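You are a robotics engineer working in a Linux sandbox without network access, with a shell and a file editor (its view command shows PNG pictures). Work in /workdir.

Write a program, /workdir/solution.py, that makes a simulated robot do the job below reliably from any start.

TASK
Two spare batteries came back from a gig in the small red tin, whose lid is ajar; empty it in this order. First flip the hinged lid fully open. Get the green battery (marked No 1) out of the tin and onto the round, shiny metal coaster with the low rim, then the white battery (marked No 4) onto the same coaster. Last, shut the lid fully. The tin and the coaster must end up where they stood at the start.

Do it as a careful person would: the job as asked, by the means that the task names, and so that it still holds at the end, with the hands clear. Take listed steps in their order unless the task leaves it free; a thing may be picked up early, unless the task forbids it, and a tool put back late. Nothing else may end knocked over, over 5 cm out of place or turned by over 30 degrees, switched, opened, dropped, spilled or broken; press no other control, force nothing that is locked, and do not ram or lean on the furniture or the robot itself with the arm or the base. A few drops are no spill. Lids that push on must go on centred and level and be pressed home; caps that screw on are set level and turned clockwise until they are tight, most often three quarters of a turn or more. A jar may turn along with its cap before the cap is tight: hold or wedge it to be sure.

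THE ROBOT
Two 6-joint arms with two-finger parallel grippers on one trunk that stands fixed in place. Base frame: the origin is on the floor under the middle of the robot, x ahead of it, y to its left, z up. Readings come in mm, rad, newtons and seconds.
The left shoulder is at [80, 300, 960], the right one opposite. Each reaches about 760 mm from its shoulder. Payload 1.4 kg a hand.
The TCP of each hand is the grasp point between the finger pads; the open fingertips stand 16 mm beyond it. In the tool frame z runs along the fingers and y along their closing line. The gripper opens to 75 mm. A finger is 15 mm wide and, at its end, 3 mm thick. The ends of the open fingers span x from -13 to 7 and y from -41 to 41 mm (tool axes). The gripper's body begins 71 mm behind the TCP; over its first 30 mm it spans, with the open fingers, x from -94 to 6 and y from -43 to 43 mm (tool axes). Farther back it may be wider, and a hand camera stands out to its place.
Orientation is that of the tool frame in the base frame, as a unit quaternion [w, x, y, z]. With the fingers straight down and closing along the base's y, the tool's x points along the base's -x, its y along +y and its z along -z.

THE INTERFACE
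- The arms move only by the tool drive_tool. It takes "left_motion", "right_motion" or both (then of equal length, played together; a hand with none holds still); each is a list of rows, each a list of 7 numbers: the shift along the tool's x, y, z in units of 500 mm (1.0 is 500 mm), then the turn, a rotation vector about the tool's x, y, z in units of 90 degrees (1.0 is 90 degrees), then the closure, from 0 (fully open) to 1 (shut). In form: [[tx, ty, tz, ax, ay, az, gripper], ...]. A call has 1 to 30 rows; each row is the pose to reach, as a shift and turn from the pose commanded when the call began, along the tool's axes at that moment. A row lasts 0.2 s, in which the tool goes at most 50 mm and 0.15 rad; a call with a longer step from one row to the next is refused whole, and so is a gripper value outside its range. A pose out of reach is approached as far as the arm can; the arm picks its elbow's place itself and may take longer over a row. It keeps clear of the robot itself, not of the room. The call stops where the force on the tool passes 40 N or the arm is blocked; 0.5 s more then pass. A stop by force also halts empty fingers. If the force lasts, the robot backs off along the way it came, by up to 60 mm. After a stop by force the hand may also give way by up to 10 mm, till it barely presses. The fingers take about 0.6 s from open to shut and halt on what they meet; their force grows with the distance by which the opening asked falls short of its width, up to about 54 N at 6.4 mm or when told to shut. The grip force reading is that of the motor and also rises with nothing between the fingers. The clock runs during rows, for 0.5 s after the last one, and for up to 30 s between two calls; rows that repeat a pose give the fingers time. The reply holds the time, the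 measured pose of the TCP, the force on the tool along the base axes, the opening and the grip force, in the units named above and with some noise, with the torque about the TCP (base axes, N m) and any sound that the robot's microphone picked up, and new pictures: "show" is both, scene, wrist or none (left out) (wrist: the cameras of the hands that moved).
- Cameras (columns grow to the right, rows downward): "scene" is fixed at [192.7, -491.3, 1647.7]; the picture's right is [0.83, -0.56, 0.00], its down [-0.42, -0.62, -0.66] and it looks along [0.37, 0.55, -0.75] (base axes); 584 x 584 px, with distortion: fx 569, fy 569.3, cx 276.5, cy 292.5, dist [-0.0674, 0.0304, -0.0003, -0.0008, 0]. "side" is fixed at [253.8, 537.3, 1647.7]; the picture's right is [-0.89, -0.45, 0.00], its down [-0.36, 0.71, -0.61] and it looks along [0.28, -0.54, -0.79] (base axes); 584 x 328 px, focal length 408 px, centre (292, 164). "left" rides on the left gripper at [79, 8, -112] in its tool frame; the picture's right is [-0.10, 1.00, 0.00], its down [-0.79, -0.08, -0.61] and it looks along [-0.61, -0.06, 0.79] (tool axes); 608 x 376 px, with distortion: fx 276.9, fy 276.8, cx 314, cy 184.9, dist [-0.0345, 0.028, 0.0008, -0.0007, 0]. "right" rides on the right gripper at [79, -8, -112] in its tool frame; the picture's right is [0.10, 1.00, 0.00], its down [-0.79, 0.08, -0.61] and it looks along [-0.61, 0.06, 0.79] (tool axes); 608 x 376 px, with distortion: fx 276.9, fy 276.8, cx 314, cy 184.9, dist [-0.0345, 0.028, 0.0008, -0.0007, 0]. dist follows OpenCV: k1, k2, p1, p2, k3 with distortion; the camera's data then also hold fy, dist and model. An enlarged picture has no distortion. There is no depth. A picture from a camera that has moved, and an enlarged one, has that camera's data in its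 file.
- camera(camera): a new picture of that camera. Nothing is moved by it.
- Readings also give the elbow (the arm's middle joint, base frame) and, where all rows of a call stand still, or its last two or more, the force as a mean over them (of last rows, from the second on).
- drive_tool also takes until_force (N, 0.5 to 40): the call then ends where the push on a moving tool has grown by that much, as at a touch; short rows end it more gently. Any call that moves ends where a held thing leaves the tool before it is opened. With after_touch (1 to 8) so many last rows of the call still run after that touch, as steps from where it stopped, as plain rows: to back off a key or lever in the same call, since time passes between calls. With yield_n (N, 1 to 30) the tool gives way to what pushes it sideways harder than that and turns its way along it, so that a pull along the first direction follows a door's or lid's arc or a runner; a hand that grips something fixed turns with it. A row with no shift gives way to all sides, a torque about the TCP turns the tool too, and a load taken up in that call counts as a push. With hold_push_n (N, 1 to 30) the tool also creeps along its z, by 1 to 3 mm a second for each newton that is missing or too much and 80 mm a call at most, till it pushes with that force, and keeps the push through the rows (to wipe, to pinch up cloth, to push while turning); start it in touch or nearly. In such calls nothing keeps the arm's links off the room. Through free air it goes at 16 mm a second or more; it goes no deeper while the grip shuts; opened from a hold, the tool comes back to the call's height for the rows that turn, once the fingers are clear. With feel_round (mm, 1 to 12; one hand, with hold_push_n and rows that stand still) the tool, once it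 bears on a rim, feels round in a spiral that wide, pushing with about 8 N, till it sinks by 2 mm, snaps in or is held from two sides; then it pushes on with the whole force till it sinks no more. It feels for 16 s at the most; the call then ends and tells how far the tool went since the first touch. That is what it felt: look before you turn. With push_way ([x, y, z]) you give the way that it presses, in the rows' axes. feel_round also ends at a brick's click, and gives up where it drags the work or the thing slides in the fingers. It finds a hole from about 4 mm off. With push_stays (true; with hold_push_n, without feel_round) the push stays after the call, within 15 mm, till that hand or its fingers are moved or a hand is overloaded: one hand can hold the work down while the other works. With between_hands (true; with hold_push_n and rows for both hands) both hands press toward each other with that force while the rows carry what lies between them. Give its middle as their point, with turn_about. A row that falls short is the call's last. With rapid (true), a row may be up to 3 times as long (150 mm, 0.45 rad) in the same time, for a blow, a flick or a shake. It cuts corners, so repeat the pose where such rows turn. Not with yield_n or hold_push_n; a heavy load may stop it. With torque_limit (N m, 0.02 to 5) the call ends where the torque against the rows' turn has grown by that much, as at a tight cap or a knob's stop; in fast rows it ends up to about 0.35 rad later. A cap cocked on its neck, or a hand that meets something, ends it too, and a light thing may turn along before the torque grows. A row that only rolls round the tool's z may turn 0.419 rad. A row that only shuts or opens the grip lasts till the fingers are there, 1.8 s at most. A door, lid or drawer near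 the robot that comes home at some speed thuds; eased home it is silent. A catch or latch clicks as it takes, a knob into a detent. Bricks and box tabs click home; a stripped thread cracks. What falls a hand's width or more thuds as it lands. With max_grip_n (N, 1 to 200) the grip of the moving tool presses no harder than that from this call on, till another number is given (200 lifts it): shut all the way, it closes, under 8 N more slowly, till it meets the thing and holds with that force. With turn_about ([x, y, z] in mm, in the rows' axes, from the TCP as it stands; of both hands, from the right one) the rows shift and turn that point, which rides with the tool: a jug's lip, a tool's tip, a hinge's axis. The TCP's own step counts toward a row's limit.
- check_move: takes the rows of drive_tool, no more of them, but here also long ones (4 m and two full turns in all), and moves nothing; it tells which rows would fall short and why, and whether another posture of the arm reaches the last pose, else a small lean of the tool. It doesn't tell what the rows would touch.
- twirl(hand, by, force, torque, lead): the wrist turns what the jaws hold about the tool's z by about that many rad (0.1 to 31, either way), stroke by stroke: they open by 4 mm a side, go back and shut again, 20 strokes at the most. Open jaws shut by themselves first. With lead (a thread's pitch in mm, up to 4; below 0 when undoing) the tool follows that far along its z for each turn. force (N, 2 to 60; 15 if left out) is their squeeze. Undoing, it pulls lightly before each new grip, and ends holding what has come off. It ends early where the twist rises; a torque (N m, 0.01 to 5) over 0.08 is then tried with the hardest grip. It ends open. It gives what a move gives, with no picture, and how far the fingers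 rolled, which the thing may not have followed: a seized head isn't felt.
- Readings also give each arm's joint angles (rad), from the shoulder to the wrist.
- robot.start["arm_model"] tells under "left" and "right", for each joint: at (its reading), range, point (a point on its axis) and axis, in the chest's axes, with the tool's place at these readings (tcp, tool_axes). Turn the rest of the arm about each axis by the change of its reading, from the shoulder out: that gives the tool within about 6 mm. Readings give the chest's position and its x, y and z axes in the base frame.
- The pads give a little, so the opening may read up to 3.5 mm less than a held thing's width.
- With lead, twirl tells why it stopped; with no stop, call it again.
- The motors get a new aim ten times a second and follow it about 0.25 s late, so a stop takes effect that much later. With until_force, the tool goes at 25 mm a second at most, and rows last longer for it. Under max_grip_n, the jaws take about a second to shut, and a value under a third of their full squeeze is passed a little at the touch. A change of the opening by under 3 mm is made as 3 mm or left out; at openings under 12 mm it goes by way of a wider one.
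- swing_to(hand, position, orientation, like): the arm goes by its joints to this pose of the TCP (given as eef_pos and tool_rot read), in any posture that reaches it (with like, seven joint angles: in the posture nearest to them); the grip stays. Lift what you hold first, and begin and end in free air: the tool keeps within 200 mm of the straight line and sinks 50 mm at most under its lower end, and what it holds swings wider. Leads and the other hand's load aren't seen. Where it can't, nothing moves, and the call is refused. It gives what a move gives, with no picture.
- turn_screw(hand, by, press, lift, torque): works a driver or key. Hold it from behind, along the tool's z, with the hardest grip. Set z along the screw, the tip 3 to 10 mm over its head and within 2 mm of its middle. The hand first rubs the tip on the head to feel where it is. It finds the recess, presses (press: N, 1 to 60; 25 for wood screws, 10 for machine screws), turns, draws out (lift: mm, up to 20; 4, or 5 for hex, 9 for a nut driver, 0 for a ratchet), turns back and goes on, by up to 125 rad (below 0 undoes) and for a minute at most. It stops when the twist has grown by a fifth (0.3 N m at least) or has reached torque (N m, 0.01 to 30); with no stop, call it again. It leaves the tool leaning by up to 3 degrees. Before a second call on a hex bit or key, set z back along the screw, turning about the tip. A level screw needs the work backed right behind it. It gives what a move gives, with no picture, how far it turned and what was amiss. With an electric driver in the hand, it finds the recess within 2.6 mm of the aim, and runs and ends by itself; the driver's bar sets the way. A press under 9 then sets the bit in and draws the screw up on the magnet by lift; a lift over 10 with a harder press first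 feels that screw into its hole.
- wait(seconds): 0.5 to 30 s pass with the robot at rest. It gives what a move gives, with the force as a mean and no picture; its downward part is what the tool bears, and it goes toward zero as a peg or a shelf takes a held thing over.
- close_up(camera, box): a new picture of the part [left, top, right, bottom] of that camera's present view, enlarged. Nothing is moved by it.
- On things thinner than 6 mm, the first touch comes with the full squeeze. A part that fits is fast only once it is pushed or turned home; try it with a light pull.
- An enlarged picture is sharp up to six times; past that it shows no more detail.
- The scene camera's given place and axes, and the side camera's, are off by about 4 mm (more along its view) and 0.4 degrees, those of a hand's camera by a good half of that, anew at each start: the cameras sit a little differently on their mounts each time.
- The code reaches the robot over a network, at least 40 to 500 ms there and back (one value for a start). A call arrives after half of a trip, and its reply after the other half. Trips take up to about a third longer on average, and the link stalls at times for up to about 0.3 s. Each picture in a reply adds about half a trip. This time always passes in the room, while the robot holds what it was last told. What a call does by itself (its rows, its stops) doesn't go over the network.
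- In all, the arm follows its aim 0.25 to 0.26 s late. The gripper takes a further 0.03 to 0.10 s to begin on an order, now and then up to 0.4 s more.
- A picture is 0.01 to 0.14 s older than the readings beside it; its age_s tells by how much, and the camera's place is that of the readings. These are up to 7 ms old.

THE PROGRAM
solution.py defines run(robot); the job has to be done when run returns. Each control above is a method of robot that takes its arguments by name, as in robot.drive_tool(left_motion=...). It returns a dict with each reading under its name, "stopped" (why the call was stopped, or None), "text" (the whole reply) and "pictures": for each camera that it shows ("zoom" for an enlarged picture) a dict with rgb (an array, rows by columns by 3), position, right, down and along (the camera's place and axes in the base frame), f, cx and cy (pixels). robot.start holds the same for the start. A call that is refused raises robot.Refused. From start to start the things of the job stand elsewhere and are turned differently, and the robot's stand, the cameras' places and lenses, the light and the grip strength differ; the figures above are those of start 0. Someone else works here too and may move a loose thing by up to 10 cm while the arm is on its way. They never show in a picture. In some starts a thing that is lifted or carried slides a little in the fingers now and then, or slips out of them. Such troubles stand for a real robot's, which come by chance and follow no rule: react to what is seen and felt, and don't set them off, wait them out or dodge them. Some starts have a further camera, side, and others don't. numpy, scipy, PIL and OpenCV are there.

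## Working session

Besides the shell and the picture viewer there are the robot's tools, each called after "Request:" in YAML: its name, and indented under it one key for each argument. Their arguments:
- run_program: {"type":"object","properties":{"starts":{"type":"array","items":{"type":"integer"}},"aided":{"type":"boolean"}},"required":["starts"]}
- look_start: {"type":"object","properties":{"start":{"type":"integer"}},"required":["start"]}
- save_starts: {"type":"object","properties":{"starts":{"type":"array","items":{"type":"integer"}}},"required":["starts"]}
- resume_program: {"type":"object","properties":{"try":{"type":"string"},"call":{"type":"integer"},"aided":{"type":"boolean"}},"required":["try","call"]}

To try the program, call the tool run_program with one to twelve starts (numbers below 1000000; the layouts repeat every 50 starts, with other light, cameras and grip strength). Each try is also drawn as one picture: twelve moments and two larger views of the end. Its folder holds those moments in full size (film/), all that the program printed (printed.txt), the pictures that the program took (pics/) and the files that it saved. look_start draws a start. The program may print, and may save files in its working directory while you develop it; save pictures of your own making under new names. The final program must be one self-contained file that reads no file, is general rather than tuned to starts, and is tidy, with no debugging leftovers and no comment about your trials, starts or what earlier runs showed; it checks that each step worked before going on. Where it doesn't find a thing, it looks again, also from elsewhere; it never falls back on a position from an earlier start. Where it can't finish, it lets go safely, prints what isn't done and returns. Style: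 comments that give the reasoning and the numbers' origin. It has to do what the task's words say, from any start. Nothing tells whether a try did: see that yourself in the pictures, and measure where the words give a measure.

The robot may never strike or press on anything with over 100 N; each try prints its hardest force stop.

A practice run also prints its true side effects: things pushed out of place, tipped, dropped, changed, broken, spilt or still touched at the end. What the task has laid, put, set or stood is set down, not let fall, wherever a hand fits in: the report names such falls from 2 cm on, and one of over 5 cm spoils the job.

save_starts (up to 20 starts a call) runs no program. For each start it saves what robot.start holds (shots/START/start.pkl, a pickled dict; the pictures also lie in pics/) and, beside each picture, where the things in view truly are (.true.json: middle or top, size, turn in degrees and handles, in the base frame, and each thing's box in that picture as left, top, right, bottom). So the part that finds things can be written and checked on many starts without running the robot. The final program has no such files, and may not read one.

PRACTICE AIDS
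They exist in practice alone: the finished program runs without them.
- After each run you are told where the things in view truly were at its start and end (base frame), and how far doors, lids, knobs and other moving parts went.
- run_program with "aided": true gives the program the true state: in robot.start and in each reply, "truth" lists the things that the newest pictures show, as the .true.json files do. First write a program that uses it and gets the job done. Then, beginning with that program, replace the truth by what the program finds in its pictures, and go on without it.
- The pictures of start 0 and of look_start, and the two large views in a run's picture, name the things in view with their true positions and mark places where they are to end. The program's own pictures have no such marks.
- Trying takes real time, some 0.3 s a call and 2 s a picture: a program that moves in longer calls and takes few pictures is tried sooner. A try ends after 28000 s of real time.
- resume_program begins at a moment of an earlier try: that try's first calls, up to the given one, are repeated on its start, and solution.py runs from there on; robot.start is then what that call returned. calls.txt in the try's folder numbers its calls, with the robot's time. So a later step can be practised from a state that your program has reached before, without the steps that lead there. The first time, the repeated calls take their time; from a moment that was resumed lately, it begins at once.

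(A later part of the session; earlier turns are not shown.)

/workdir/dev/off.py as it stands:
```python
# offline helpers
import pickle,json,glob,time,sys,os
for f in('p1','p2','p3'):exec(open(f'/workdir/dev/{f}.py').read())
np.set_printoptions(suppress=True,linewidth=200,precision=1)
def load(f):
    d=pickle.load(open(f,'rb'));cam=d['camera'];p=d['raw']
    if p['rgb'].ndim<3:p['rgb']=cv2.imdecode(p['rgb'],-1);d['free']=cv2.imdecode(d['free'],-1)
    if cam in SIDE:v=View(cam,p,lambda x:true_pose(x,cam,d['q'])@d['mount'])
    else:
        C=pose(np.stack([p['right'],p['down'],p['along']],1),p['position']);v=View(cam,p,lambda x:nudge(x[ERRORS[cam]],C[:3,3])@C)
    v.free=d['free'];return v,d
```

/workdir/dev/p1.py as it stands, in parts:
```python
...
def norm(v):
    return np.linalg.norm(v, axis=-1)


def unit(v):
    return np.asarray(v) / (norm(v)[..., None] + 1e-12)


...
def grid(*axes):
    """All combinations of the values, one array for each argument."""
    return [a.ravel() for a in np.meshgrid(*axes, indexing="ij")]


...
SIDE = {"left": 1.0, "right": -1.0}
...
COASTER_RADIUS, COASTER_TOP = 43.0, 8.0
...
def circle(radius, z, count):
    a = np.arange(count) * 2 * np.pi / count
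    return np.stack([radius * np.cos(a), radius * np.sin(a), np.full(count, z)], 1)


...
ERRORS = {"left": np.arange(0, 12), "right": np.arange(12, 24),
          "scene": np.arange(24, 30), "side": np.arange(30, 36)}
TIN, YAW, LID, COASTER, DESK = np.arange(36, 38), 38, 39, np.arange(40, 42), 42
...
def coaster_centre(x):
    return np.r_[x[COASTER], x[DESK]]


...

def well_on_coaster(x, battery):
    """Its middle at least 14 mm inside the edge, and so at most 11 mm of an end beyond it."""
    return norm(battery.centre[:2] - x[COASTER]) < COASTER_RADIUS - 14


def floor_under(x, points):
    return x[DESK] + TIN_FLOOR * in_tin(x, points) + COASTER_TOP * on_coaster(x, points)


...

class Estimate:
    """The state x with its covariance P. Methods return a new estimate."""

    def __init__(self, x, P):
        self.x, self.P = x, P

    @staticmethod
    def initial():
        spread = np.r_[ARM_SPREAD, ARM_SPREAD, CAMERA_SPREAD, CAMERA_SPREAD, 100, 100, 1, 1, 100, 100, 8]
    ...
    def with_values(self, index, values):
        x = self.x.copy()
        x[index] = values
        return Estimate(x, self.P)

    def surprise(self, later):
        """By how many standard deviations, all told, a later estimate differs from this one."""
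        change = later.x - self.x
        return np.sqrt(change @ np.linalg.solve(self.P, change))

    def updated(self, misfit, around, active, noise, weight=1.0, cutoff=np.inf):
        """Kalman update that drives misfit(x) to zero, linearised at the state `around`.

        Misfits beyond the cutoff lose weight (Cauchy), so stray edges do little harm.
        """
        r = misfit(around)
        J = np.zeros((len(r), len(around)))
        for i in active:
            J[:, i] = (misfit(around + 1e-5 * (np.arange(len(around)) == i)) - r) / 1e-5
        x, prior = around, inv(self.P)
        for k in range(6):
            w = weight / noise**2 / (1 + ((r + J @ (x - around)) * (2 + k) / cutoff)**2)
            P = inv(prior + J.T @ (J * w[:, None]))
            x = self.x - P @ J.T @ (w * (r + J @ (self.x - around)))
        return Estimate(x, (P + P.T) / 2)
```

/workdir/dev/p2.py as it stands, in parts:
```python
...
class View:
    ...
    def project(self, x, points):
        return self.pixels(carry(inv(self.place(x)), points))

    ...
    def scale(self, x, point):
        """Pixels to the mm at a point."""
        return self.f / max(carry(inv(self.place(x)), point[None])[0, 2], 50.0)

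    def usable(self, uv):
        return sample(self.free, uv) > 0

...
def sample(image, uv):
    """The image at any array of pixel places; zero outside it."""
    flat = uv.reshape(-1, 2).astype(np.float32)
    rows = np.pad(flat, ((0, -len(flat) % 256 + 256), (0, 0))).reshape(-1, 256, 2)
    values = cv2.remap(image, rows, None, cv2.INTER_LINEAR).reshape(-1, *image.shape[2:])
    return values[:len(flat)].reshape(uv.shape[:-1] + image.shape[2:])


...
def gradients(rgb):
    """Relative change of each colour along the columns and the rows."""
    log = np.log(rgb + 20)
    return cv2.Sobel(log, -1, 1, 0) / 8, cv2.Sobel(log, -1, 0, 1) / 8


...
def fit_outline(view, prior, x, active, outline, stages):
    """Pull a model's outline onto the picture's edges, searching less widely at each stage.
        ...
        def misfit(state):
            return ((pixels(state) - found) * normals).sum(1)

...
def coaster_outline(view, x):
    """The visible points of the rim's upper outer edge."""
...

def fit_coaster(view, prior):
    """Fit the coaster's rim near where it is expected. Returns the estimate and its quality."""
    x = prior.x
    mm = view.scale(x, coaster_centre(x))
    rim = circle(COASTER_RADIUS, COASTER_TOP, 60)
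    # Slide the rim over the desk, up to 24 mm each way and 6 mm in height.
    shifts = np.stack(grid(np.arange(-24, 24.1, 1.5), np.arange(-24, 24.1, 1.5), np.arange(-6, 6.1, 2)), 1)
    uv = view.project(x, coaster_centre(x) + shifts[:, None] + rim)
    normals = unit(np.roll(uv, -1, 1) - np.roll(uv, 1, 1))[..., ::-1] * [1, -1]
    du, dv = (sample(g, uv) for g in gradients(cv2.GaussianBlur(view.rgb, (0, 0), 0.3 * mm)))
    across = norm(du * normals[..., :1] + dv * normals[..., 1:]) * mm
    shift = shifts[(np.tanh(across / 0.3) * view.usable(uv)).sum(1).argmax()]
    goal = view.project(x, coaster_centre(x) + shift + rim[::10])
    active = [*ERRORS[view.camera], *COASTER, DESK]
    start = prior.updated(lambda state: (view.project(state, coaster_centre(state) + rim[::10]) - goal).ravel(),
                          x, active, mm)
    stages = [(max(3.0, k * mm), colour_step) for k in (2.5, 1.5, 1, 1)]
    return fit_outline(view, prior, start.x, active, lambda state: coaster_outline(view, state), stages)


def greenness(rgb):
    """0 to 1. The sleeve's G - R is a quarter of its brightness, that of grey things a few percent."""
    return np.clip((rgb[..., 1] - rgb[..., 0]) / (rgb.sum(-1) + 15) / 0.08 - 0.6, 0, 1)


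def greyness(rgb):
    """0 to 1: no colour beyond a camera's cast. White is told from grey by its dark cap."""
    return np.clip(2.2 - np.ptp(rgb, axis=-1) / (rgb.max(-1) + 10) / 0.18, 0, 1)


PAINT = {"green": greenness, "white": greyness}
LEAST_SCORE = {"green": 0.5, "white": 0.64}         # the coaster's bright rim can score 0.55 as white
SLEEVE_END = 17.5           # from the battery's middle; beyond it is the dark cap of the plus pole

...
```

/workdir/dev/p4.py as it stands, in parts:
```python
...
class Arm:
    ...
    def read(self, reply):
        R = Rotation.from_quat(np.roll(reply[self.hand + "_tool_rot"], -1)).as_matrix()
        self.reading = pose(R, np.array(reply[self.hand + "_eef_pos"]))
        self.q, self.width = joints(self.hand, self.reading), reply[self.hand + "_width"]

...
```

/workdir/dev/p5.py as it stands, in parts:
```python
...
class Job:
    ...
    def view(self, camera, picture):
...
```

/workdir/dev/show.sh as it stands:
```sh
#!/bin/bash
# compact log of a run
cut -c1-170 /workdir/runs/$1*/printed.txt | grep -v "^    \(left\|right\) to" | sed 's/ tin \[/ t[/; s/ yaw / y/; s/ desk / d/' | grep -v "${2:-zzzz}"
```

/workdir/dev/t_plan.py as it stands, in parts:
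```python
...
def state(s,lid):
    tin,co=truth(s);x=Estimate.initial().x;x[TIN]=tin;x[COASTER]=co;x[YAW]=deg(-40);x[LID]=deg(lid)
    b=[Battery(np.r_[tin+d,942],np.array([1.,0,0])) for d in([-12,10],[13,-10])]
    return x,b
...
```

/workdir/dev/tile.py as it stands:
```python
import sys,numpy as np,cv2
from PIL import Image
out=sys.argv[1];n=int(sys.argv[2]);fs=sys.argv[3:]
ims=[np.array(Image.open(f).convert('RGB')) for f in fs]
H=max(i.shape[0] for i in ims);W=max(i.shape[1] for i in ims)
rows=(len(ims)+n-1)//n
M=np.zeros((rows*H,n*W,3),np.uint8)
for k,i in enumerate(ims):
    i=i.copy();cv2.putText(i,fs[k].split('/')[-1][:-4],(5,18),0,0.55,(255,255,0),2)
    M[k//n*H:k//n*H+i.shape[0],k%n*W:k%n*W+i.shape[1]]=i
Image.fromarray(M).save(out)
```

Request:
run_program:
  starts: [2,21]
  aided: true

```text
start 2: the program ran to its end; ended at 403 s after 182 calls; force stops 0; side effects: none; picture: runs/014_start2/film.png
truly, at the start (base frame, mm): pick tin lid middle [621.0, 101.0, 971.0], turned to 29.5 degrees (shut 0.0, open 115.0); rechargeable battery middle [608.0, 110.0, 942.0], turned -90.0 degrees; metal coaster middle [760.0, -3.0, 937.0], turned 48.0 degrees; rechargeable battery middle [633.0, 89.0, 942.0], turned -90.0 degrees; clear key middle [620.0, 369.0, 946.0], slid to -0.0 (shut 0.0, open 2.0); keypad full stop key middle [620.0, 388.0, 946.0], slid to -0.0 (shut 0.0, open 2.0); keypad zero key middle [620.0, 416.0, 946.0], slid to -0.0 (shut 0.0, open 2.0); keypad enter key middle [640.0, 369.0, 947.0], slid to -0.0 (shut 0.0, open 2.0); keypad three key middle [640.0, 388.0, 947.0], slid to -0.0 (shut 0.0, open 2.0); keypad two key middle [640.0, 406.0, 947.0], slid to -0.0 (shut 0.0, open 2.0); right arrow key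 middle [620.0, 449.0, 946.0], slid to -0.0 (shut 0.0, open 2.0); keypad equals key middle [661.0, 369.0, 948.0], slid to -0.0 (shut 0.0, open 2.0); keypad one key middle [640.0, 425.0, 947.0], slid to -0.0 (shut 0.0, open 2.0); keypad six key middle [661.0, 388.0, 948.0], slid to -0.0 (shut 0.0, open 2.0); keypad five key middle [661.0, 406.0, 948.0], slid to -0.0 (shut 0.0, open 2.0); mouse pad middle [685.0, -301.0, 934.0], turned -90.0 degrees
truly, at the end (base frame, mm): pick tin lid middle [617.0, 97.0, 954.0], turned to -0.0 degrees (shut 0.0, open 115.0); rechargeable battery middle [741.0, -20.0, 948.0], turned -87.0 degrees; metal coaster middle [762.0, -3.0, 937.0], turned 49.0 degrees; rechargeable battery middle [743.0, 13.0, 948.0], turned -74.0 degrees; clear key middle [620.0, 369.0, 946.0], slid to -0.0 (shut 0.0, open 2.0); keypad full stop key middle [620.0, 388.0, 946.0], slid to -0.0 (shut 0.0, open 2.0); keypad enter key middle [640.0, 369.0, 947.0], slid to -0.0 (shut 0.0, open 2.0); keypad zero key middle [620.0, 416.0, 946.0], slid to -0.0 (shut 0.0, open 2.0); keypad three key middle [640.0, 388.0, 947.0], slid to -0.0 (shut 0.0, open 2.0); keypad two key middle [640.0, 406.0, 947.0], slid to -0.0 (shut 0.0, open 2.0); keypad equals key middle [661.0, 369.0, 948.0], slid to -0.0 (shut 0.0, open 2.0); right arrow key middle [620.0, 449.0, 946.0], slid to -0.0 (shut 0.0, open 2.0); keypad one key middle [640.0, 425.0, 947.0], slid to -0.0 (shut 0.0, open 2.0); keypad six key middle [661.0, 388.0, 948.0], slid to -0.0 (shut 0.0, open 2.0); down arrow key middle [620.0, 468.0, 946.0], slid to -0.0 (shut 0.0, open 2.0); keypad five key middle [661.0, 406.0, 948.0], slid to -0.0 (shut 0.0, open 2.0)
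truly, parts that move: pick tin lid turns from 0 (shut) to 115 (open) degrees: 29.5 at the start, -0 to 114.8 on the way, -0 at the end; clear key slides from 0 (shut) to 2 (open) mm: -0 at the start, -0 to -0 on the way, -0 at the end; keypad full stop key slides from 0 (shut) to 2 (open) mm: -0 at the start, -0 to -0 on the way, -0 at the end; keypad zero key slides from 0 (shut) to 2 (open) mm: -0 at the start, -0 to -0 on the way, -0 at the end; keypad enter key slides from 0 (shut) to 2 (open) mm: -0 at the start, -0 to -0 on the way, -0 at the end; keypad three key slides from 0 (shut) to 2 (open) mm: -0 at the start, -0 to -0 on the way, -0 at the end; keypad two key slides from 0 (shut) to 2 (open) mm: -0 at the start, -0 to -0 on the way, -0 at the end; right arrow key slides from 0 (shut) to 2 (open) mm: -0 at the start, -0 to -0 on the way, -0 at the end
o [558.   -1.1 995.1] miss [0.1 1.1 2.7] w 13.3 t 331.5 F [5.4, -4.0, 0.9]
LAY white cost 19.5 at [740.1  13.9 953.7] yaw 17 twist -35 slope -3
    left to [ 710.8    5.6 1010.3] miss [ 0.2 -1.   9.3] w 13.3 t 335.9 F [-9.1, 4.1, -2.7]
  [55] fit coaster left q 0.57 s 1.0 tin [616.3 103.3] yaw -39.7 lid 113.3 co [757.3  -1.4] desk 932.5 0.1s
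    left to [ 711.     4.6 1010.9] miss [1.  0.1 6.8] w 13.3 t 338.2 F [-5.3, 3.2, -1.6]
    left to [ 711.     4.6 1010.9] miss [-0.4 -0.3 -0. ] w 13.3 t 340.0 F [-0.7, -0.4, -0.2]
    left to [712.5   4.  978.9] miss [-1.4  0.7  0.6] w 13.0 t 343.1 F [2.9, -2.1, 1.2]
    open 16.3 -> 16.1 t 344.2
    left to [ 711.     4.6 1010.9] miss [ 1.6 -0.5  8.8] w 16.1 t 349.8 F [-2.7, 2.0, -2.2]
    left to [ 659.6   52.3 1059.7] miss [ 1.3  1.4 -0.3] w 74.9 t 358.1 F [-2.5, 1.8, 0.6]
  [58] fit coaster left q 0.89 s 1.3 tin [616.3 103.3] yaw -39.6 lid 113.3 co [757.3  -1.4] desk 932.5 0.1s
  [59] green 0.80 coaster [734.3 -17.7 947.5] yaw 2 true [741. -20. 948.] 0.2s
  [60] white 0.84 coaster [736.1  14.2 947.5] yaw 17 true [743.  13. 948.] 0.3s
Done: lay the white battery on the coaster
    left to [ 569.7  111.2 1061.6] miss [-0.3  0.5  2.2] w 74.9 t 362.4 F [5.5, -3.3, 2.2]
  [61] fit tin left q 0.84 s 1.3 tin [616.2 104.2] yaw -39.3 lid 113.3 co [757.2  -1.4] desk 932.5 0.1s
    open 0.0 -> 0.0 t 368.9
    left to [ 621.   207.4 1050.5] miss [-1.8 -0.1 -3.3] w 0.0 t 373.0 F [0.4, -0.9, 1.8]
  [62] fit tin left q 0.85 s 2.5 tin [616.5 104.1] yaw -39.7 lid 113.4 co [757.3  -1.5] desk 932.3 0.1s
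    left to [ 622.2  206.5 1047.6] miss [-0.1  0.3 -2.2] w 0.0 t 375.1 F [-2.0, 0.5, -0.4]
    left to [ 646.6  176.2 1016.1] miss [ 0.3  0.1 -0.2] w 0.0 t 379.0 F [-7.0, 1.8, -2.3]
TEXT t: 387.4 | left_eef_pos: [587.6, 101.8, 986.5] | left_tool_rot: [0.447, 0.54, 0.708, -0.086] | left_force: [5.3, -0.9, 1.5] | left_torque: [0.07, 0.06, 0.02] | left_width: 0.0 | left_finger_force: 0.0 | left_joint angles: [0.284, 0.511, 0.0, 1.405, 0.358, 1.127, -0.812] | lef
    left to [585.2 101.8 982.1] miss [-2.4 -0.  -4.4] w 0.0 t 387.4 F [5.3, -0.9, 1.5]
    left to [ 560.9  132.  1020.7] miss [-0.4  1.5  1.6] w 0.0 t 391.7 F [5.4, -1.6, 1.6]
    left to [ 569.8  111.9 1060.1] miss [-0.5  0.   0.9] w 74.9 t 396.6 F [-5.8, 3.7, -3.1]
  [63] fit tin left q 1.00 s 0.8 tin [615.3 102.5] yaw -39.3 lid -0.2 co [757.3  -1.5] desk 932.3 0.1s
Done: shut the lid
    left to [ 431.5  301.2 1060. ] miss [-0.1  0.9 -0.9] w 74.9 t 402.7 F [4.3, -0.9, 3.0]

start 21: the program ran to its end; ended at 118 s after 63 calls; force stops 0; side effects: none; picture: runs/014_start21/film.png
truly, at the start (base frame, mm): pick tin lid middle [621.0, 1.0, 971.0], turned to 29.6 degrees (shut 0.0, open 115.0); rechargeable battery middle [608.0, 10.0, 942.0], turned -90.0 degrees; metal coaster middle [780.0, -126.0, 937.0], turned -148.0 degrees; rechargeable battery middle [633.0, -11.0, 942.0], turned -90.0 degrees; keypad full stop key middle [620.0, 288.0, 946.0], slid to -0.0 (shut 0.0, open 2.0); keypad zero key middle [620.0, 316.0, 946.0], slid to -0.0 (shut 0.0, open 2.0); clear key middle [620.0, 269.0, 946.0], slid to -0.0 (shut 0.0, open 2.0); right arrow key middle [620.0, 349.0, 946.0], slid to -0.0 (shut 0.0, open 2.0); down arrow key middle [620.0, 368.0, 946.0], slid to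 -0.0 (shut 0.0, open 2.0); left arrow key middle [620.0, 386.0, 946.0], slid to -0.0 (shut 0.0, open 2.0); keypad two key middle [640.0, 306.0, 947.0], slid to -0.0 (shut 0.0, open 2.0); keypad three key middle [640.0, 288.0, 947.0], slid to -0.0 (shut 0.0, open 2.0); keypad one key middle [640.0, 325.0, 947.0], slid to -0.0 (shut 0.0, open 2.0); keypad enter key middle [640.0, 269.0, 947.0], slid to -0.0 (shut 0.0, open 2.0); right control key middle [620.0, 416.0, 946.0], slid to -0.0 (shut 0.0, open 2.0); up arrow key middle [640.0, 368.0, 947.0], slid to -0.0 (shut 0.0, open 2.0)
truly, at the end (base frame, mm): pick tin lid middle [650.0, 36.0, 986.0], turned to 114.8 degrees (shut 0.0, open 115.0); rechargeable battery middle [608.0, 10.0, 942.0], turned -90.0 degrees; metal coaster middle [780.0, -126.0, 937.0], turned -148.0 degrees; rechargeable battery middle [633.0, -11.0, 942.0], turned -90.0 degrees; keypad full stop key middle [620.0, 288.0, 946.0], slid to -0.0 (shut 0.0, open 2.0); keypad zero key middle [620.0, 316.0, 946.0], slid to -0.0 (shut 0.0, open 2.0); clear key middle [620.0, 269.0, 946.0], slid to -0.0 (shut 0.0, open 2.0); right arrow key middle [620.0, 349.0, 946.0], slid to -0.0 (shut 0.0, open 2.0); down arrow key middle [620.0, 368.0, 946.0], slid to -0.0 (shut 0.0, open 2.0); left arrow key middle [620.0, 386.0, 946.0], slid to -0.0 (shut 0.0, open 2.0); keypad three key middle [640.0, 288.0, 947.0], slid to -0.0 (shut 0.0, open 2.0); keypad two key middle [640.0, 306.0, 947.0], slid to -0.0 (shut 0.0, open 2.0); keypad enter key middle [640.0, 269.0, 947.0], slid to -0.0 (shut 0.0, open 2.0); keypad one key middle [640.0, 325.0, 947.0], slid to -0.0 (shut 0.0, open 2.0); up arrow key middle [640.0, 368.0, 947.0], slid to -0.0 (shut 0.0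, open 2.0); right control key middle [620.0, 416.0, 946.0], slid to -0.0 (shut 0.0, open 2.0)
truly, parts that move: pick tin lid turns from 0 (shut) to 115 (open) degrees: 29.6 at the start, 29.6 to 114.8 on the way, 114.8 at the end; keypad full stop key slides from 0 (shut) to 2 (open) mm: -0 at the start, -0 to -0 on the way, -0 at the end; keypad zero key slides from 0 (shut) to 2 (open) mm: -0 at the start, -0 to -0 on the way, -0 at the end; clear key slides from 0 (shut) to 2 (open) mm: -0 at the start, -0 to -0 on the way, -0 at the end; right arrow key slides from 0 (shut) to 2 (open) mm: -0 at the start, -0 to -0 on the way, -0 at the end; down arrow key slides from 0 (shut) to 2 (open) mm: -0 at the start, -0 to -0 on the way, -0 at the end; left arrow key slides from 0 (shut) to 2 (open) mm: -0 at the start, -0 to -0 on the way, -0 at the end; keypad two key slides from 0 (shut) to 2 (open) mm: -0 at the start, -0 to -0 on the way, -0 at the end
reen 0.80 tin [614.   11.3 940.7] yaw -2 true [608.  10. 942.] 0.2s
  [13] white 0.83 tin [638.2  -9.5 940.7] yaw -2 true [633. -11. 942.] 0.2s
PLAN left lean 50 off -0 0.6s
    right to [ 426.6 -300.1 1060. ] miss [-1.9  0.4 -1.6] w 75.1 t 76.4 F [3.7, 0.6, 2.6]
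    left to [ 431.  300. 1060.] miss [ 0.8  0.1 -0.5] w 75.1 t 80.9 F [4.4, -0.1, 3.2]
    left to [ 565.1  -23.8 1095.4] miss [-0.6 -0.6 -0.3] w 75.1 t 90.1 F [-5.4, 4.5, -2.0]
  [14] fit coaster left q 0.30 s 1.1 tin [628.4   0.6] yaw -40.5 lid 115.6 co [ 787.8 -126.7] desk 932.0 0.1s
  [15] fit coaster left q 0.53 s 0.5 tin [627.3   1.5] yaw -40.4 lid 115.6 co [ 839.6 -179.6] desk 932.0 0.2s
  [16] fit coaster left q 0.49 s 0.5 tin [627.3   1.5] yaw -40.4 lid 115.6 co [637.  -17.3] desk 931.6 0.1s
  [17] fit coaster left q 0.47 s 0.4 tin [627.3   1.5] yaw -40.4 lid 115.6 co [ 844.3 -184.1] desk 931.9 0.1s
  [18] fit coaster scene q 1.00 s 0.4 tin [627.3   1.3] yaw -40.4 lid 115.6 co [ 786.7 -125.8] desk 931.7 0.1s
    left to [ 565.   -24.  1095.5] miss [-1.  -0.1  0.4] w 75.1 t 98.0 F [0.0, 0.8, 0.0]
  [19] fit coaster left q 0.28 s 1.3 tin [628.7   0.2] yaw -40.5 lid 115.6 co [ 787.9 -127.1] desk 932.1 0.2s
  [20] fit coaster left q 0.49 s 0.4 tin [627.3   1.3] yaw -40.4 lid 115.6 co [ 836.3 -181.7] desk 932.1 0.1s
  [21] fit coaster left q 0.31 s 0.1 tin [627.3   1.3] yaw -40.4 lid 115.6 co [633.4 -15.1] desk 931.7 0.2s
  [22] fit coaster left q 0.51 s 0.5 tin [627.2   1.3] yaw -40.4 lid 115.6 co [ 842.1 -182.8] desk 932.0 0.1s
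  [23] fit coaster scene q 1.00 s 0.3 tin [627.2   1.2] yaw -40.4 lid 115.6 co [ 786.6 -126. ] desk 931.8 0.1s
    left to [ 565.   -24.1 1095.6] miss [-1.  -0.   0.7] w 75.1 t 106.0 F [2.5, -2.5, 3.0]
  [24] fit coaster left q 0.23 s 1.1 tin [628.3   0.3] yaw -40.5 lid 115.6 co [ 787.5 -127. ] desk 932.0 0.1s
  [25] fit coaster left q 0.56 s 0.5 tin [627.2   1.1] yaw -40.4 lid 115.6 co [ 834.1 -176.7] desk 932.0 0.2s
  [26] fit coaster left q 0.32 s 0.3 tin [627.2   1.1] yaw -40.4 lid 115.6 co [624.8 -23.4] desk 931.7 0.1s
  [27] fit coaster left q 0.43 s 0.4 tin [627.2   1.2] yaw -40.4 lid 115.6 co [ 840.3 -184. ] desk 932.0 0.1s
  [28] fit coaster scene q 1.00 s 0.3 tin [627.2   1. ] yaw -40.4 lid 115.6 co [ 786.5 -126.1] desk 931.9 0.1s
Stopped, as the coaster could not be measured. Not done: lay the green battery on the coaster; lay the white battery on the coaster; shut the lid
    left to [ 431.  300. 1060.] miss [1.4 1.3 1. ] w 75.1 t 117.7 F [4.0, -1.1, 1.9]
```

```bash
cd /workdir/runs; ../dev/show.sh 014_start2/ 2>/dev/null; cut -c1-150 014_start2/printed.txt | sed -n '/PLAN/,/\[55\]/p' | grep -v "fit tin\|1060"; cd 014_start2;  python3 ../../dev/tile.py /tmp/o.png 3 ../014_start21/d14* $(ls d*grip* | sed -n '5,8p') d55* d60*
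```

```text
PLAN left lean 35 off -0 0.6s
    left to [ 655.5   49.9 1057.6] miss [0.1 0.1 0.5] w 74.6 t 89.8 F [-6.4, 2.8, -1.0]
  [16] fit coaster left q 1.00 s 1.6 tin [614.9 101.2] yaw -39.9 lid 113.2 co [754.3  -2.8] desk 932.9 0.1s
    left to [ 569.5  112.3 1061.7] miss [-0.1 -1.3  2.7] w 74.6 t 92.7 F [1.8, -0.2, 0.1]
  [18] green 0.79 tin [601.7 110.2 941.8] yaw -2 true [608. 110. 942.] 0.2s
  [19] white 0.89 tin [626.   89.8 941.8] yaw -2 true [633.  89. 942.] 0.3s
PICK green cost 5.5 w 20.0 at [596.  110.3 951.7]
    open 20.0 -> 20.5 t 97.9
    left to [601.3 103.5 994.2] miss [-0.7  0.3 -0.4] w 20.5 t 103.6 F [-6.5, 3.1, -2.4]
    left to [602.  104.5 994.1] miss [ 0.6 -0.5  4.7] w 20.5 t 105.5 F [-3.2, 1.3, -2.7]
    left to [602.  104.5 994.1] miss [-0.5  0.8 -4.4] w 20.5 t 107.0 F [-9.7, 3.8, -3.7]
    left to [602.  104.5 994.1] miss [ 0.7 -0.3  6.6] w 20.5 t 108.5 F [5.5, -2.7, 2.8]
    left to [602.9 104.1 963.2] miss [-0.4  0.1 -1.1] w 20.5 t 111.2 F [-6.9, 2.1, -1.8]
    open 0.0 -> 13.0 t 113.1
    left to [602.  104.5 994.1] miss [ 1.3 -0.3  5.7] w 13.0 t 116.7 F [0.3, -0.3, -1.3]
LAY green cost 3.8 at [584.4   0.7 942.2] yaw -0 twist -12 slope -3
    left to [582.6  -4.9 996.4] miss [ 2.5 -1.   6.1] w 13.0 t 120.2 F [-3.9, 2.3, -0.6]
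    left to [582.6  -4.9 996.4] miss [-0.7  0.9  4.8] w 13.0 t 121.9 F [4.6, -2.6, 1.5]
    left to [582.6  -4.9 996.4] miss [-0.1  0.1  4.9] w 13.0 t 123.4 F [0.0, 0.3, -2.9]
    left to [582.6  -4.9 996.4] miss [ 0.3 -0.3 -0.2] w 13.0 t 125.0 F [9.7, -6.2, 2.3]
    left to [583.6  -5.4 964.4] miss [ 0.5 -0.6 -2.6] w 13.0 t 128.4 F [-0.4, 1.3, 2.8]
    open 16.3 -> 16.1 t 129.5
    left to [582.6  -4.9 996.4] miss [-0.1  0.1 -0. ] w 16.1 t 135.2 F [2.2, -1.3, 0.4]
    left to [ 541.7   18.2 1046. ] miss [-0.5  0.7  2.1] w 74.9 t 142.7 F [5.3, -3.8, 2.4]
  [25] green 0.84 mat [582.   -1.8 939.9] yaw -2 true [591.   1. 940.] 0.2s
PLAN right lean 50 off 21 0.5s
    right to [ 656.1  -60.6 1040.9] miss [ 0.1  1.2 -0.9] w 74.9 t 162.9 F [-5.7, -3.7, -1.9]
  [26] fit coaster right q 0.73 s 2.1 tin [617.1 102.1] yaw -39.9 lid 113.2 co [757.   -1.2] desk 932.7 0.1s
    right to [ 544.9  -22.1 1022.7] miss [-1.7 -1.8 -1.7] w 74.9 t 166.1 F [6.0, 4.0, 2.1]
  [27] green 0.91 mat [585.8   1.7 939.7] yaw 1 true [591.   1. 940.] 0.2s
PICK green cost 2.1 w 32.0 at [557.2   1.2 947.9]
    open 32.0 -> 32.5 t 168.0
    right to [565.5   5.2 971.1] miss [-0.1  1.3  0. ] w 32.5 t 174.8 F [0.8, 1.4, 1.8]
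    right to [565.5   5.2 971.1] miss [0.7 0.2 0.7] w 32.5 t 176.3 F [1.2, 0.3, 1.1]
    right to [565.3   5.  940.3] miss [ -3.6  -2.7 -11.1] w 32.5 t 179.0 F [-4.8, -4.2, 1.5]
Trying again: the right hand came down on something
    right to [568.8   7.6 976.3] miss [3.4 3.4 6.8] w 32.5 t 182.1 F [0.4, 1.3, -1.0]
    right to [ 548.7  -18.7 1022.6] miss [-0.7 -1.   5.5] w 74.6 t 189.0 F [-4.7, -2.2, -2.8]
  [28] green 0.92 mat [586.8  -0.7 939.7] yaw 1 true [591.   1. 940.] 0.2s
PLAN left lean 50 off 21 0.5s
    left to [ 657.5   52.3 1059. ] miss [-0.9  0.3 -0.9] w 74.9 t 203.4 F [-4.3, 2.6, -1.0]
  [29] fit coaster left q 1.00 s 1.3 tin [617.3 102.8] yaw -39.7 lid 113.2 co [756.9  -1.2] desk 932.7 0.1s
    left to [ 540.3   13.5 1044.1] miss [ 0.3 -0.5  1.2] w 74.9 t 206.6 F [5.0, -2.2, 3.8]
  [30] green 0.85 mat [585.9   2.3 939.7] yaw -2 true [591.   1. 940.] 0.2s
PICK green cost 2.1 w 32.0 at [557.3   3.  947.9]
    open 32.0 -> 32.0 t 209.6
    left to [556.   -8.4 994. ] miss [ 1.5 -0.2  3.1] w 32.0 t 216.2 F [2.8, -2.1, -0.5]
    left to [556.   -8.4 994. ] miss [ 0.7 -0.1  1.6] w 32.0 t 217.7 F [-4.3, 3.5, -3.9]
    left to [556.8  -9.  963.2] miss [-1.1  0.2 -0.2] w 32.0 t 220.9 F [-4.9, 2.9, -0.7]
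    open 0.0 -> 13.3 t 223.0
    left to [556.   -8.4 994. ] miss [0.3 0.1 4.5] w 13.3 t 226.7 F [3.0, -2.4, -1.6]
LAY green cost 19.5 at [741.2 -10.6 954.2] yaw 9 twist -39 slope -3
    left to [ 707.5  -17.4 1010.6] miss [0.3 0.1 7.2] w 13.0 t 231.3 F [-8.5, 3.6, -1.4]
  [33] fit coaster left q 0.74 s 2.2 tin [617.6 102.6] yaw -39.8 lid 113.1 co [757.2  -1.3] desk 932.6 0.1s
    left to [ 709.1  -16.1 1014. ] miss [-0.7  0.3  0.6] w 13.0 t 233.6 F [-8.6, 2.9, -1.8]
    left to [710.6 -16.8 982. ] miss [0.  0.1 2.8] w 13.0 t 236.6 F [-8.5, 3.2, -0.7]
    open 16.3 -> 16.1 t 237.7
    left to [ 709.1  -16.1 1014. ] miss [-1.3 -0.7  9. ] w 16.1 t 243.5 F [13.7, -6.6, 0.6]
    left to [ 657.6   51.4 1062.1] miss [1.  0.8 4.8] w 74.9 t 251.2 F [5.8, -2.5, 1.5]
  [36] fit coaster left q 0.93 s 1.3 tin [617.5 102.6] yaw -39.8 lid 113.1 co [757.2  -1.4] desk 932.6 0.1s
  [37] green 0.87 coaster [734.4 -18.  947.6] yaw 4 true [741. -20. 948.] 0.2s
Done: lay the green battery on the coaster
    left to [ 570.   110.5 1062.9] miss [-0.7  0.6  0.2] w 74.9 t 254.3 F [4.9, -3.1, 2.3]
  [39] white 0.86 tin [628.4  92.3 941.5] yaw -2 true [633.  89. 942.] 0.2s
PLAN left lean 43 off -0 0.6s
    left to [ 657.7   50.6 1059.4] miss [ 0.4 -1.6 -0.8] w 74.9 t 258.0 F [-6.6, 3.3, -2.8]
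  [40] fit coaster left q 0.93 s 0.9 tin [616.6 103.7] yaw -39.4 lid 113.2 co [757.2  -1.4] desk 932.4 0.1s
  [41] green 0.88 coaster [734.4 -18.  947.4] yaw 3 true [741. -20. 948.] 0.2s
    left to [ 569.4  111.5 1061.7] miss [-0.2 -0.7  2.6] w 74.9 t 261.1 F [6.2, -2.6, 1.9]
  [43] white 0.88 tin [628.1  92.6 941.4] yaw -2 true [633.  89. 942.] 0.2s
PICK white cost 4.4 w 20.0 at [621.3  92.8 950.6]
    open 20.0 -> 20.0 t 264.9
    left to [624.1  83.9 996. ] miss [-0.5 -1.   1. ] w 20.0 t 270.4 F [1.1, -0.6, 1.7]
    left to [625.   83.7 964.9] miss [-0.1  0.1 -0.9] w 20.0 t 273.5 F [1.1, -0.5, 2.7]
    open 0.0 -> 13.3 t 274.8
    left to [624.   84.1 995.8] miss [0.8 0.1 3.4] w 13.3 t 278.6 F [1.3, -0.7, -1.7]
LAY white cost 2.2 at [586.9   1.2 939.5] yaw -15 twist 0 slope -0
    left to [581.7  -7.4 994.6] miss [1.2 0.4 4.6] w 13.0 t 282.2 F [-5.9, 4.0, -2.1]
    left to [581.7  -7.4 994.6] miss [0.5 0.  3.3] w 13.0 t 283.9 F [-1.7, 0.9, 0.2]
    left to [581.7  -7.4 994.6] miss [-0.1 -0.1 -0.2] w 13.0 t 285.4 F [-0.9, 0.0, 0.0]
    left to [582.6  -7.9 962.6] miss [-0.4  0.1 -0.4] w 13.0 t 288.5 F [-5.3, 3.1, -0.1]
    open 16.3 -> 16.1 t 289.8
    left to [581.7  -7.4 994.6] miss [-0.3 -0.3  1.2] w 16.1 t 295.6 F [4.7, -2.6, 0.4]
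    left to [ 541.8   16.1 1043.9] miss [1.6 0.1 2.6] w 74.6 t 301.8 F [-3.2, 2.4, -1.3]
  [49] white 0.93 mat [586.3   1.3 939.5] yaw -15 true [593.   0. 940.] 0.3s
PLAN left lean 50 off 21 0.5s
    left to [ 658.4   50.5 1059.4] miss [-0.6 -1.4 -0.1] w 74.6 t 305.6 F [-4.9, 2.5, -0.8]
  [50] fit coaster left q 0.93 s 1.4 tin [616.3 103.3] yaw -39.6 lid 113.3 co [757.2  -1.4] desk 932.5 0.1s
  [51] green 0.87 coaster [734.3 -18.1 947.5] yaw 4 true [741. -20. 948.] 0.2s
    left to [ 542.7   18.2 1044.1] miss [-1.3  1.1  0.8] w 74.6 t 308.9 F [5.2, -2.5, 1.8]
  [52] white 0.91 mat [584.2  -1.  939.5] yaw -16 true [593.   0. 940.] 0.4s
PICK white cost 2.1 w 32.0 at [556.5   6.7 947.8]
    open 32.0 -> 31.5 t 312.6
    left to [558.   -1.1 995.1] miss [ 0.8 -0.2  2.8] w 31.5 t 318.2 F [4.3, -3.3, 0.7]
    left to [558.   -1.1 995.1] miss [ 0.7 -0.5  2.6] w 31.5 t 319.6 F [5.1, -2.8, -0.2]
    left to [558.   -1.1 995.1] miss [ 0.7 -0.9  1.2] w 31.5 t 321.2 F [1.8, -1.6, -1.1]
    left to [558.   -1.1 995.1] miss [ 1.2 -0.2  0.9] w 31.5 t 322.7 F [3.2, -1.8, -0.5]
    left to [558.9  -1.7 964.2] miss [-0.3 -1.  -0.1] w 31.5 t 325.8 F [-5.2, 3.6, 0.0]
    open 0.0 -> 13.3 t 327.7
    left to [558.   -1.1 995.1] miss [0.1 1.1 2.7] w 13.3 t 331.5 F [5.4, -4.0, 0.9]
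LAY white cost 19.5 at [740.1  13.9 953.7] yaw 17 twist -35 slope -3
    left to [ 710.8    5.6 1010.3] miss [ 0.2 -1.   9.3] w 13.3 t 335.9 F [-9.1, 4.1, -2.7]
  [55] fit coaster left q 0.57 s 1.0 tin [616.3 103.3] yaw -39.7 lid 113.3 co [757.3  -1.4] desk 932.5 0.1s
```

View /tmp/o.png

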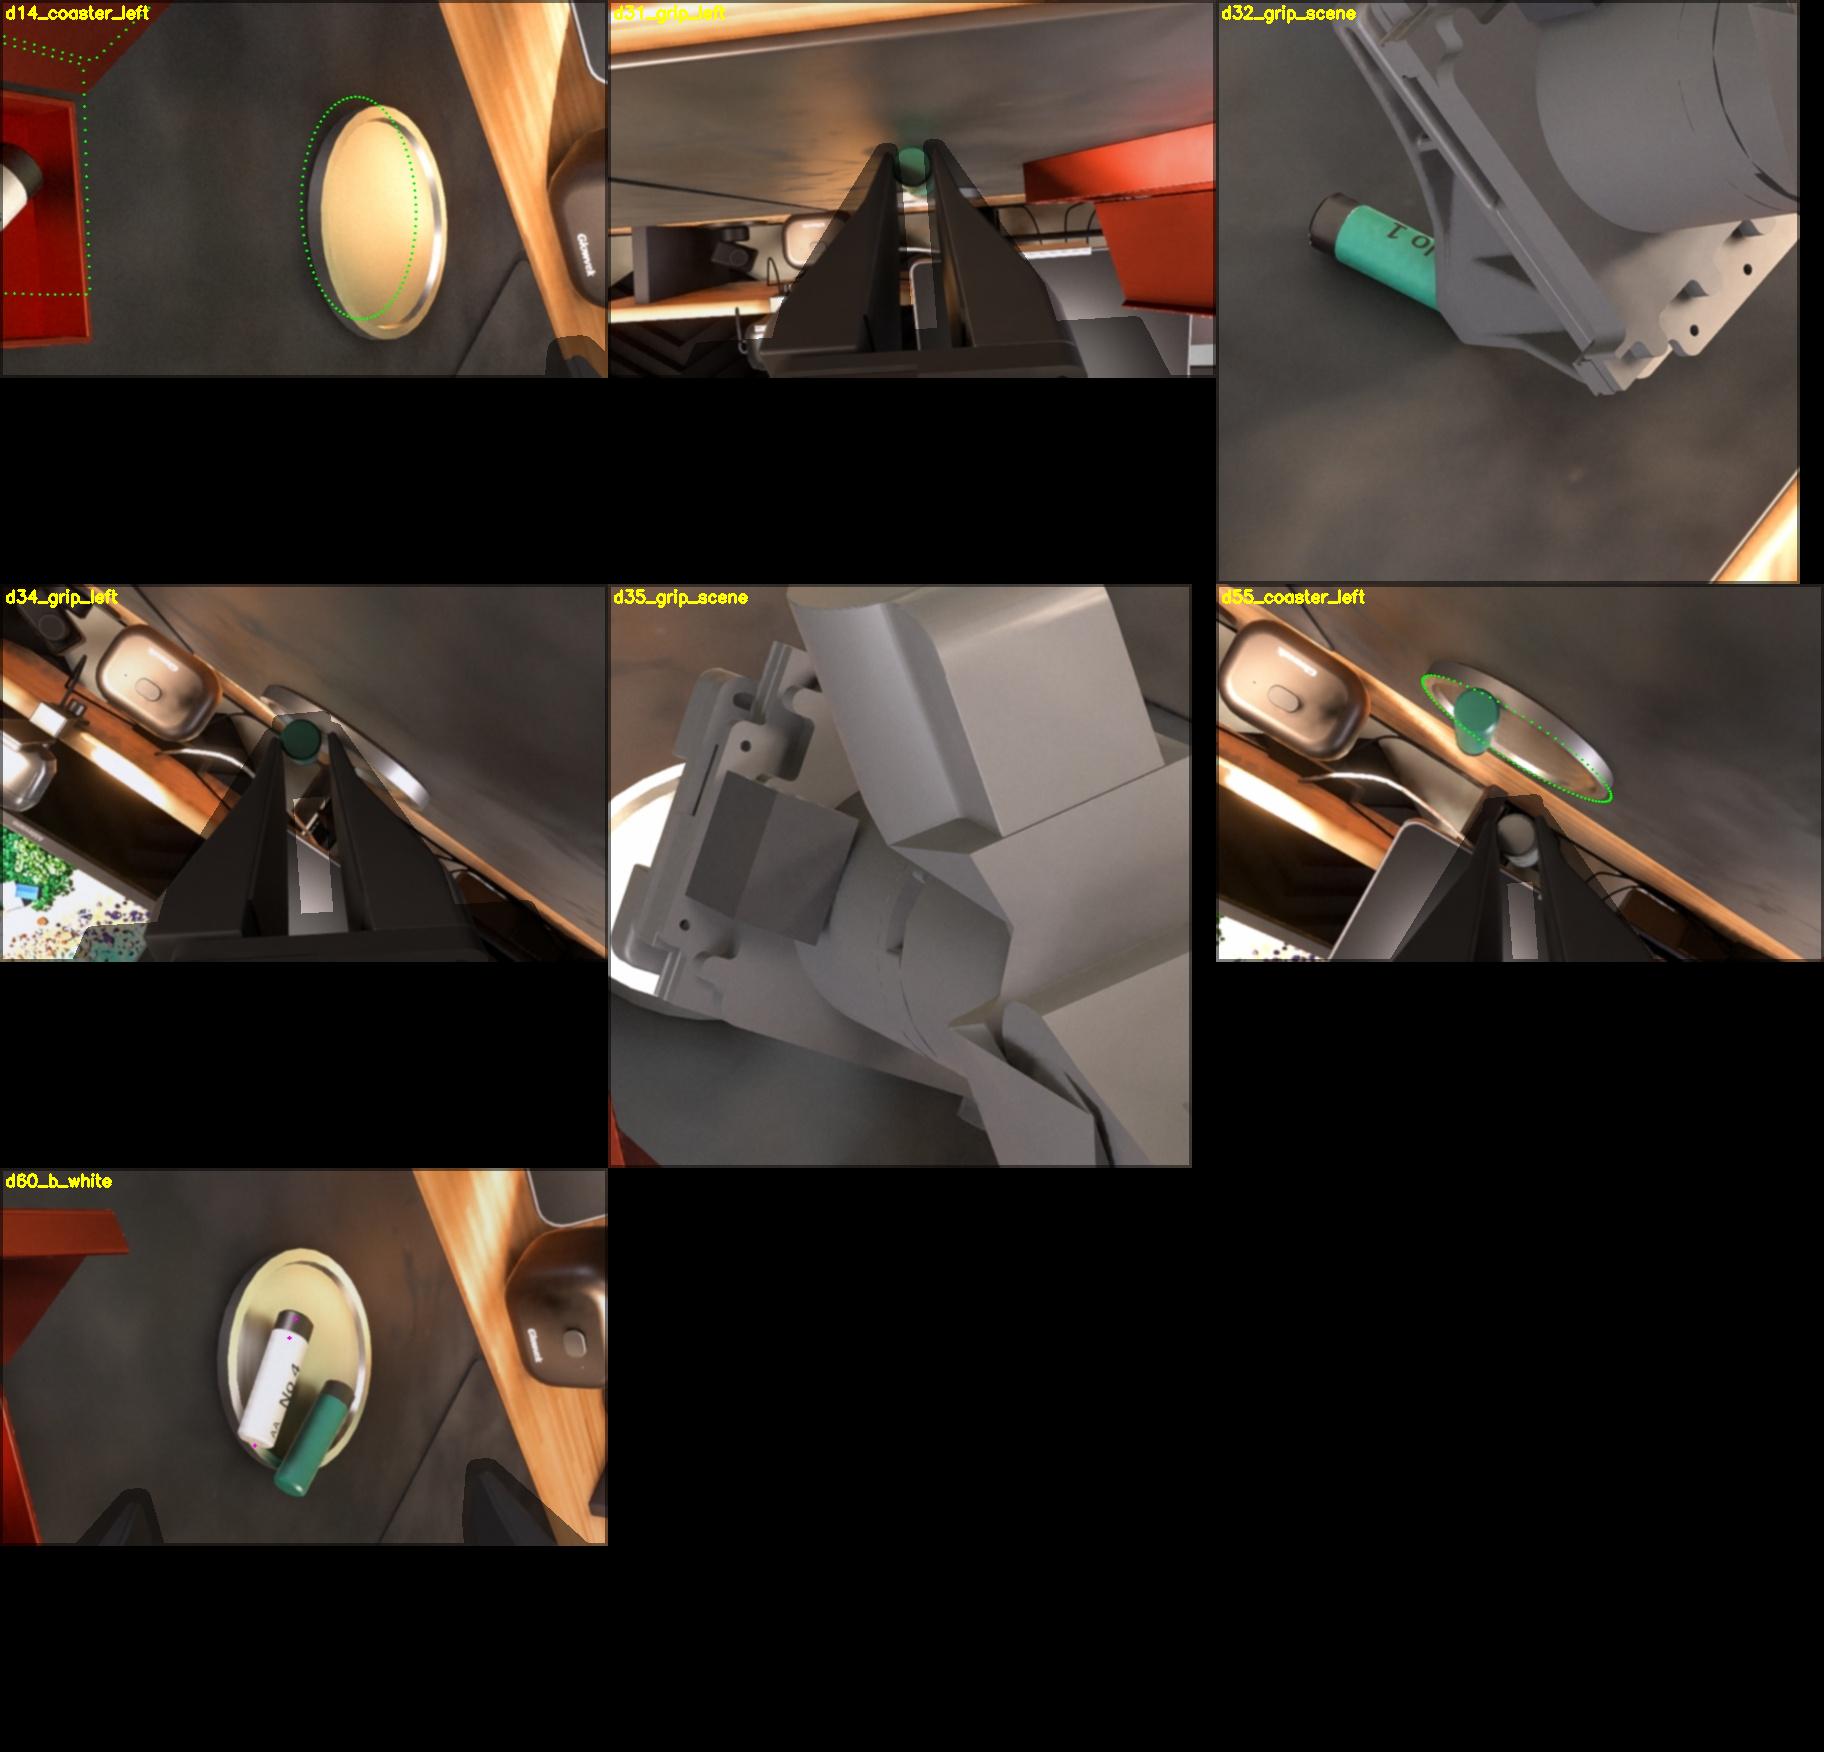

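```bash
cd /workdir/dev; python3 - <<'E'
s=open('p1.py').read()
s=s.replace('''        r = misfit(around)
        J = np.zeros((len(r), len(around)))
        for i in active:
            J[:, i] = (misfit(around + 1e-5 * (np.arange(len(around)) == i)) - r) / 1e-5
        x, prior''','''        r, J = linearised(misfit, around, active)
        x, prior''')
s=s.replace('''class Estimate:''','''def linearised(function, x, active):
    """A function's value at the state x, and its slopes along the active parts of the state."""
    value = function(x)
    J = np.zeros((len(value), len(x)))
    for i in active:
        J[:, i] = (function(x + 1e-5 * (np.arange(len(x)) == i)) - value) / 1e-5
    return value, J


class Estimate:''')
a=s.index("def well_on_coaster");b=s.index("def floor_under")
s=s[:a]+s[b:]
open('p1.py','w').write(s)
s=open('p2.py').read()
a=s.index("def fit_coaster");b=s.index("def greenness")
s=s[:a]+'''def fit_coaster(view, prior):
    """Fit the coaster's rim near where it is expected. Returns the estimate and its quality."""
    x, active = prior.x, [*ERRORS[view.camera], *COASTER, DESK]
    mm = view.scale(x, coaster_centre(x))
    rim = circle(COASTER_RADIUS, COASTER_TOP, 60)

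    def pixels(state):
        return view.project(state, coaster_centre(state) + rim).ravel()

    # Slide the rim over the picture in the three ways that it is least sure of, by up to 4 sigma or 45 mm.
    expected, J = linearised(pixels, x, active)
    variances, ways = np.linalg.eigh(J @ prior.P @ J.T / len(rim))
    reaches = np.minimum(4 * np.sqrt(variances[-3:]) / mm + [0, 5, 5], [3, 45, 45]) // 1.5
    slides = np.stack(grid(*(1.5 * mm * np.arange(-n, n + 1) for n in reaches)), 1) @ ways[:, -3:].T
    uv = (expected + slides * np.sqrt(len(rim))).reshape(len(slides), -1, 2)
    normals = unit(np.roll(uv, -1, 1) - np.roll(uv, 1, 1))[..., ::-1] * [1, -1]
    du, dv = (sample(g, uv) for g in gradients(cv2.GaussianBlur(view.rgb, (0, 0), 0.3 * mm)))
    across = norm(du * normals[..., :1] + dv * normals[..., 1:]) * mm
    best = prior, 0.0
    stages = [(max(3.0, k * mm), colour_step) for k in (2.5, 1.5, 1, 1)]
    # The rim's inner edge and its foot are ellipses too, so the runners-up get a try.
    for k in np.argsort(-(np.tanh(across / 0.3) * view.usable(uv)).sum(1))[:4]:
        start = prior.updated(lambda state: pixels(state) - uv[k].ravel(), x, active, 3 * mm)
        fit = fit_outline(view, prior, start.x, active, lambda state: coaster_outline(view, state), stages)
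        best = max(best, fit, key=lambda f: f[1])
        if best[1] > 0.93:
            break
    return best


'''+s[b:]
s=s.replace("SLEEVE_END = 17.5 ","SLEEVE_END = 16.2 ")
open('p2.py','w').write(s)
E
cat > t_c.py <<'E'
exec(open('off.py').read())
rng=np.random.default_rng(0)
for f in sorted(sum((glob.glob(f'../runs/{r}*/v*.pkl') for r in sys.argv[1:]),[])):
    v,d=load(f)
    if d['tag']!='coaster':continue
    pr=Estimate(*d['prior']);t=time.time();e,q=fit_coaster(v,pr);t=time.time()-t
    o=''
    if not d['any_yaw'] and d['camera'] in SIDE and d['held']:
        for r in(8,15,25,40,70):
            a=rng.uniform(0,6.3);p2=pr.with_values(COASTER,pr.x[COASTER]+r*np.array([np.cos(a),np.sin(a)]));e2,q2=fit_coaster(v,p2);o+=f' {q2:.2f}/{p2.surprise(e2):.0f}'
    if d['camera'] in SIDE or q<.9:print(f[8:],d['camera'],'held' if d.get('held') else '','search' if d['any_yaw'] else '',f'q {q:.2f} s {pr.surprise(e):.1f}',e.x[COASTER],f'{t:.1f}s',o)
E
python3 t_c.py 011 012 014
```

```text
011_start17/v14.pkl left   q 1.00 s 1.1 [523.4 -19.9] 0.2s 
011_start17/v22.pkl left held  q 1.00 s 2.4 [522.6 -19.5] 0.0s  1.00/4 0.16/2 0.12/0 0.07/0 0.23/0
011_start17/v23.pkl left held  q 0.74 s 0.7 [522.7 -19.7] 0.1s  0.18/0 0.14/0 0.07/0 0.14/0 0.12/0
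011_start17/v26.pkl left   q 1.00 s 2.2 [522.2 -19.7] 0.0s 
011_start17/v31.pkl left   q 1.00 s 1.3 [522.4 -19.8] 0.0s 
011_start17/v39.pkl left held  q 0.97 s 2.0 [522.3 -19.8] 0.0s  0.41/2 0.18/1 0.21/1 0.10/0 0.04/0
011_start17/v42.pkl left   q 1.00 s 1.4 [522.  -19.6] 0.0s 
012_start0/v13.pkl left   q 1.00 s 1.7 [738.4 -16.7] 0.0s 
012_start0/v21.pkl left held  q 0.67 s 3.0 [738.9 -16.8] 0.1s  0.21/4 0.21/1 0.15/2 0.08/0 0.03/0
012_start0/v22.pkl left held  q 0.64 s 0.5 [738.6 -16.6] 0.1s  0.16/0 0.12/0 0.22/0 0.09/0 0.02/0
012_start0/v25.pkl left   q 0.86 s 3.3 [739.1 -16.6] 0.1s 
014_start2/v16.pkl left   q 1.00 s 2.8 [754.2  -3.2] 0.0s 
014_start2/v26.pkl right   q 1.00 s 1.4 [756.1  -1.7] 0.2s 
014_start2/v29.pkl left   q 1.00 s 2.2 [756.8  -1.1] 0.0s 
014_start2/v33.pkl left held  q 0.70 s 5.1 [758.1  -2.2] 0.1s  0.19/2 0.63/1 0.64/1 0.17/2 0.19/1
014_start2/v36.pkl left   q 0.77 s 1.4 [757.1  -1.4] 0.1s 
014_start2/v40.pkl left   q 0.94 s 1.4 [757.3  -1.5] 0.0s 
014_start2/v50.pkl left   q 0.92 s 2.5 [757.2  -1.4] 0.1s 
014_start2/v55.pkl left held  q 0.58 s 1.5 [757.4  -1.5] 0.1s  0.34/1 0.24/2 0.32/1 0.22/3 0.08/2
014_start2/v58.pkl left   q 0.70 s 2.8 [757.1  -1.4] 0.1s 
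014_start21/v06.pkl side   q 0.83 s 0.4 [ 782.9 -124.6] 0.0s 
014_start21/v14.pkl left   q 0.72 s 2.8 [ 784.2 -123.8] 0.2s 
014_start21/v15.pkl left  search q 0.62 s 0.6 [ 818.4 -168.6] 0.2s 
014_start21/v16.pkl left  search q 0.43 s 0.6 [657.5 -33.8] 0.2s 
014_start21/v17.pkl left  search q 0.54 s 1.3 [ 803.4 -164.7] 0.2s 
014_start21/v19.pkl left   q 1.00 s 3.8 [ 781.2 -121.9] 0.2s 
014_start21/v20.pkl left  search q 0.63 s 1.3 [ 787.9 -139.3] 0.2s 
014_start21/v21.pkl left  search q 0.38 s 0.8 [662.1 -38. ] 0.2s 
014_start21/v22.pkl left  search q 0.52 s 1.2 [ 805.2 -165. ] 0.2s 
014_start21/v24.pkl left   q 1.00 s 3.7 [ 781.2 -122.1] 0.2s 
014_start21/v25.pkl left  search q 0.61 s 1.2 [ 790.8 -141.2] 0.2s 
014_start21/v26.pkl left  search q 0.47 s 0.7 [658.7 -35. ] 0.2s 
014_start21/v27.pkl left  search q 0.59 s 1.2 [ 804.  -162.7] 0.2s 
```

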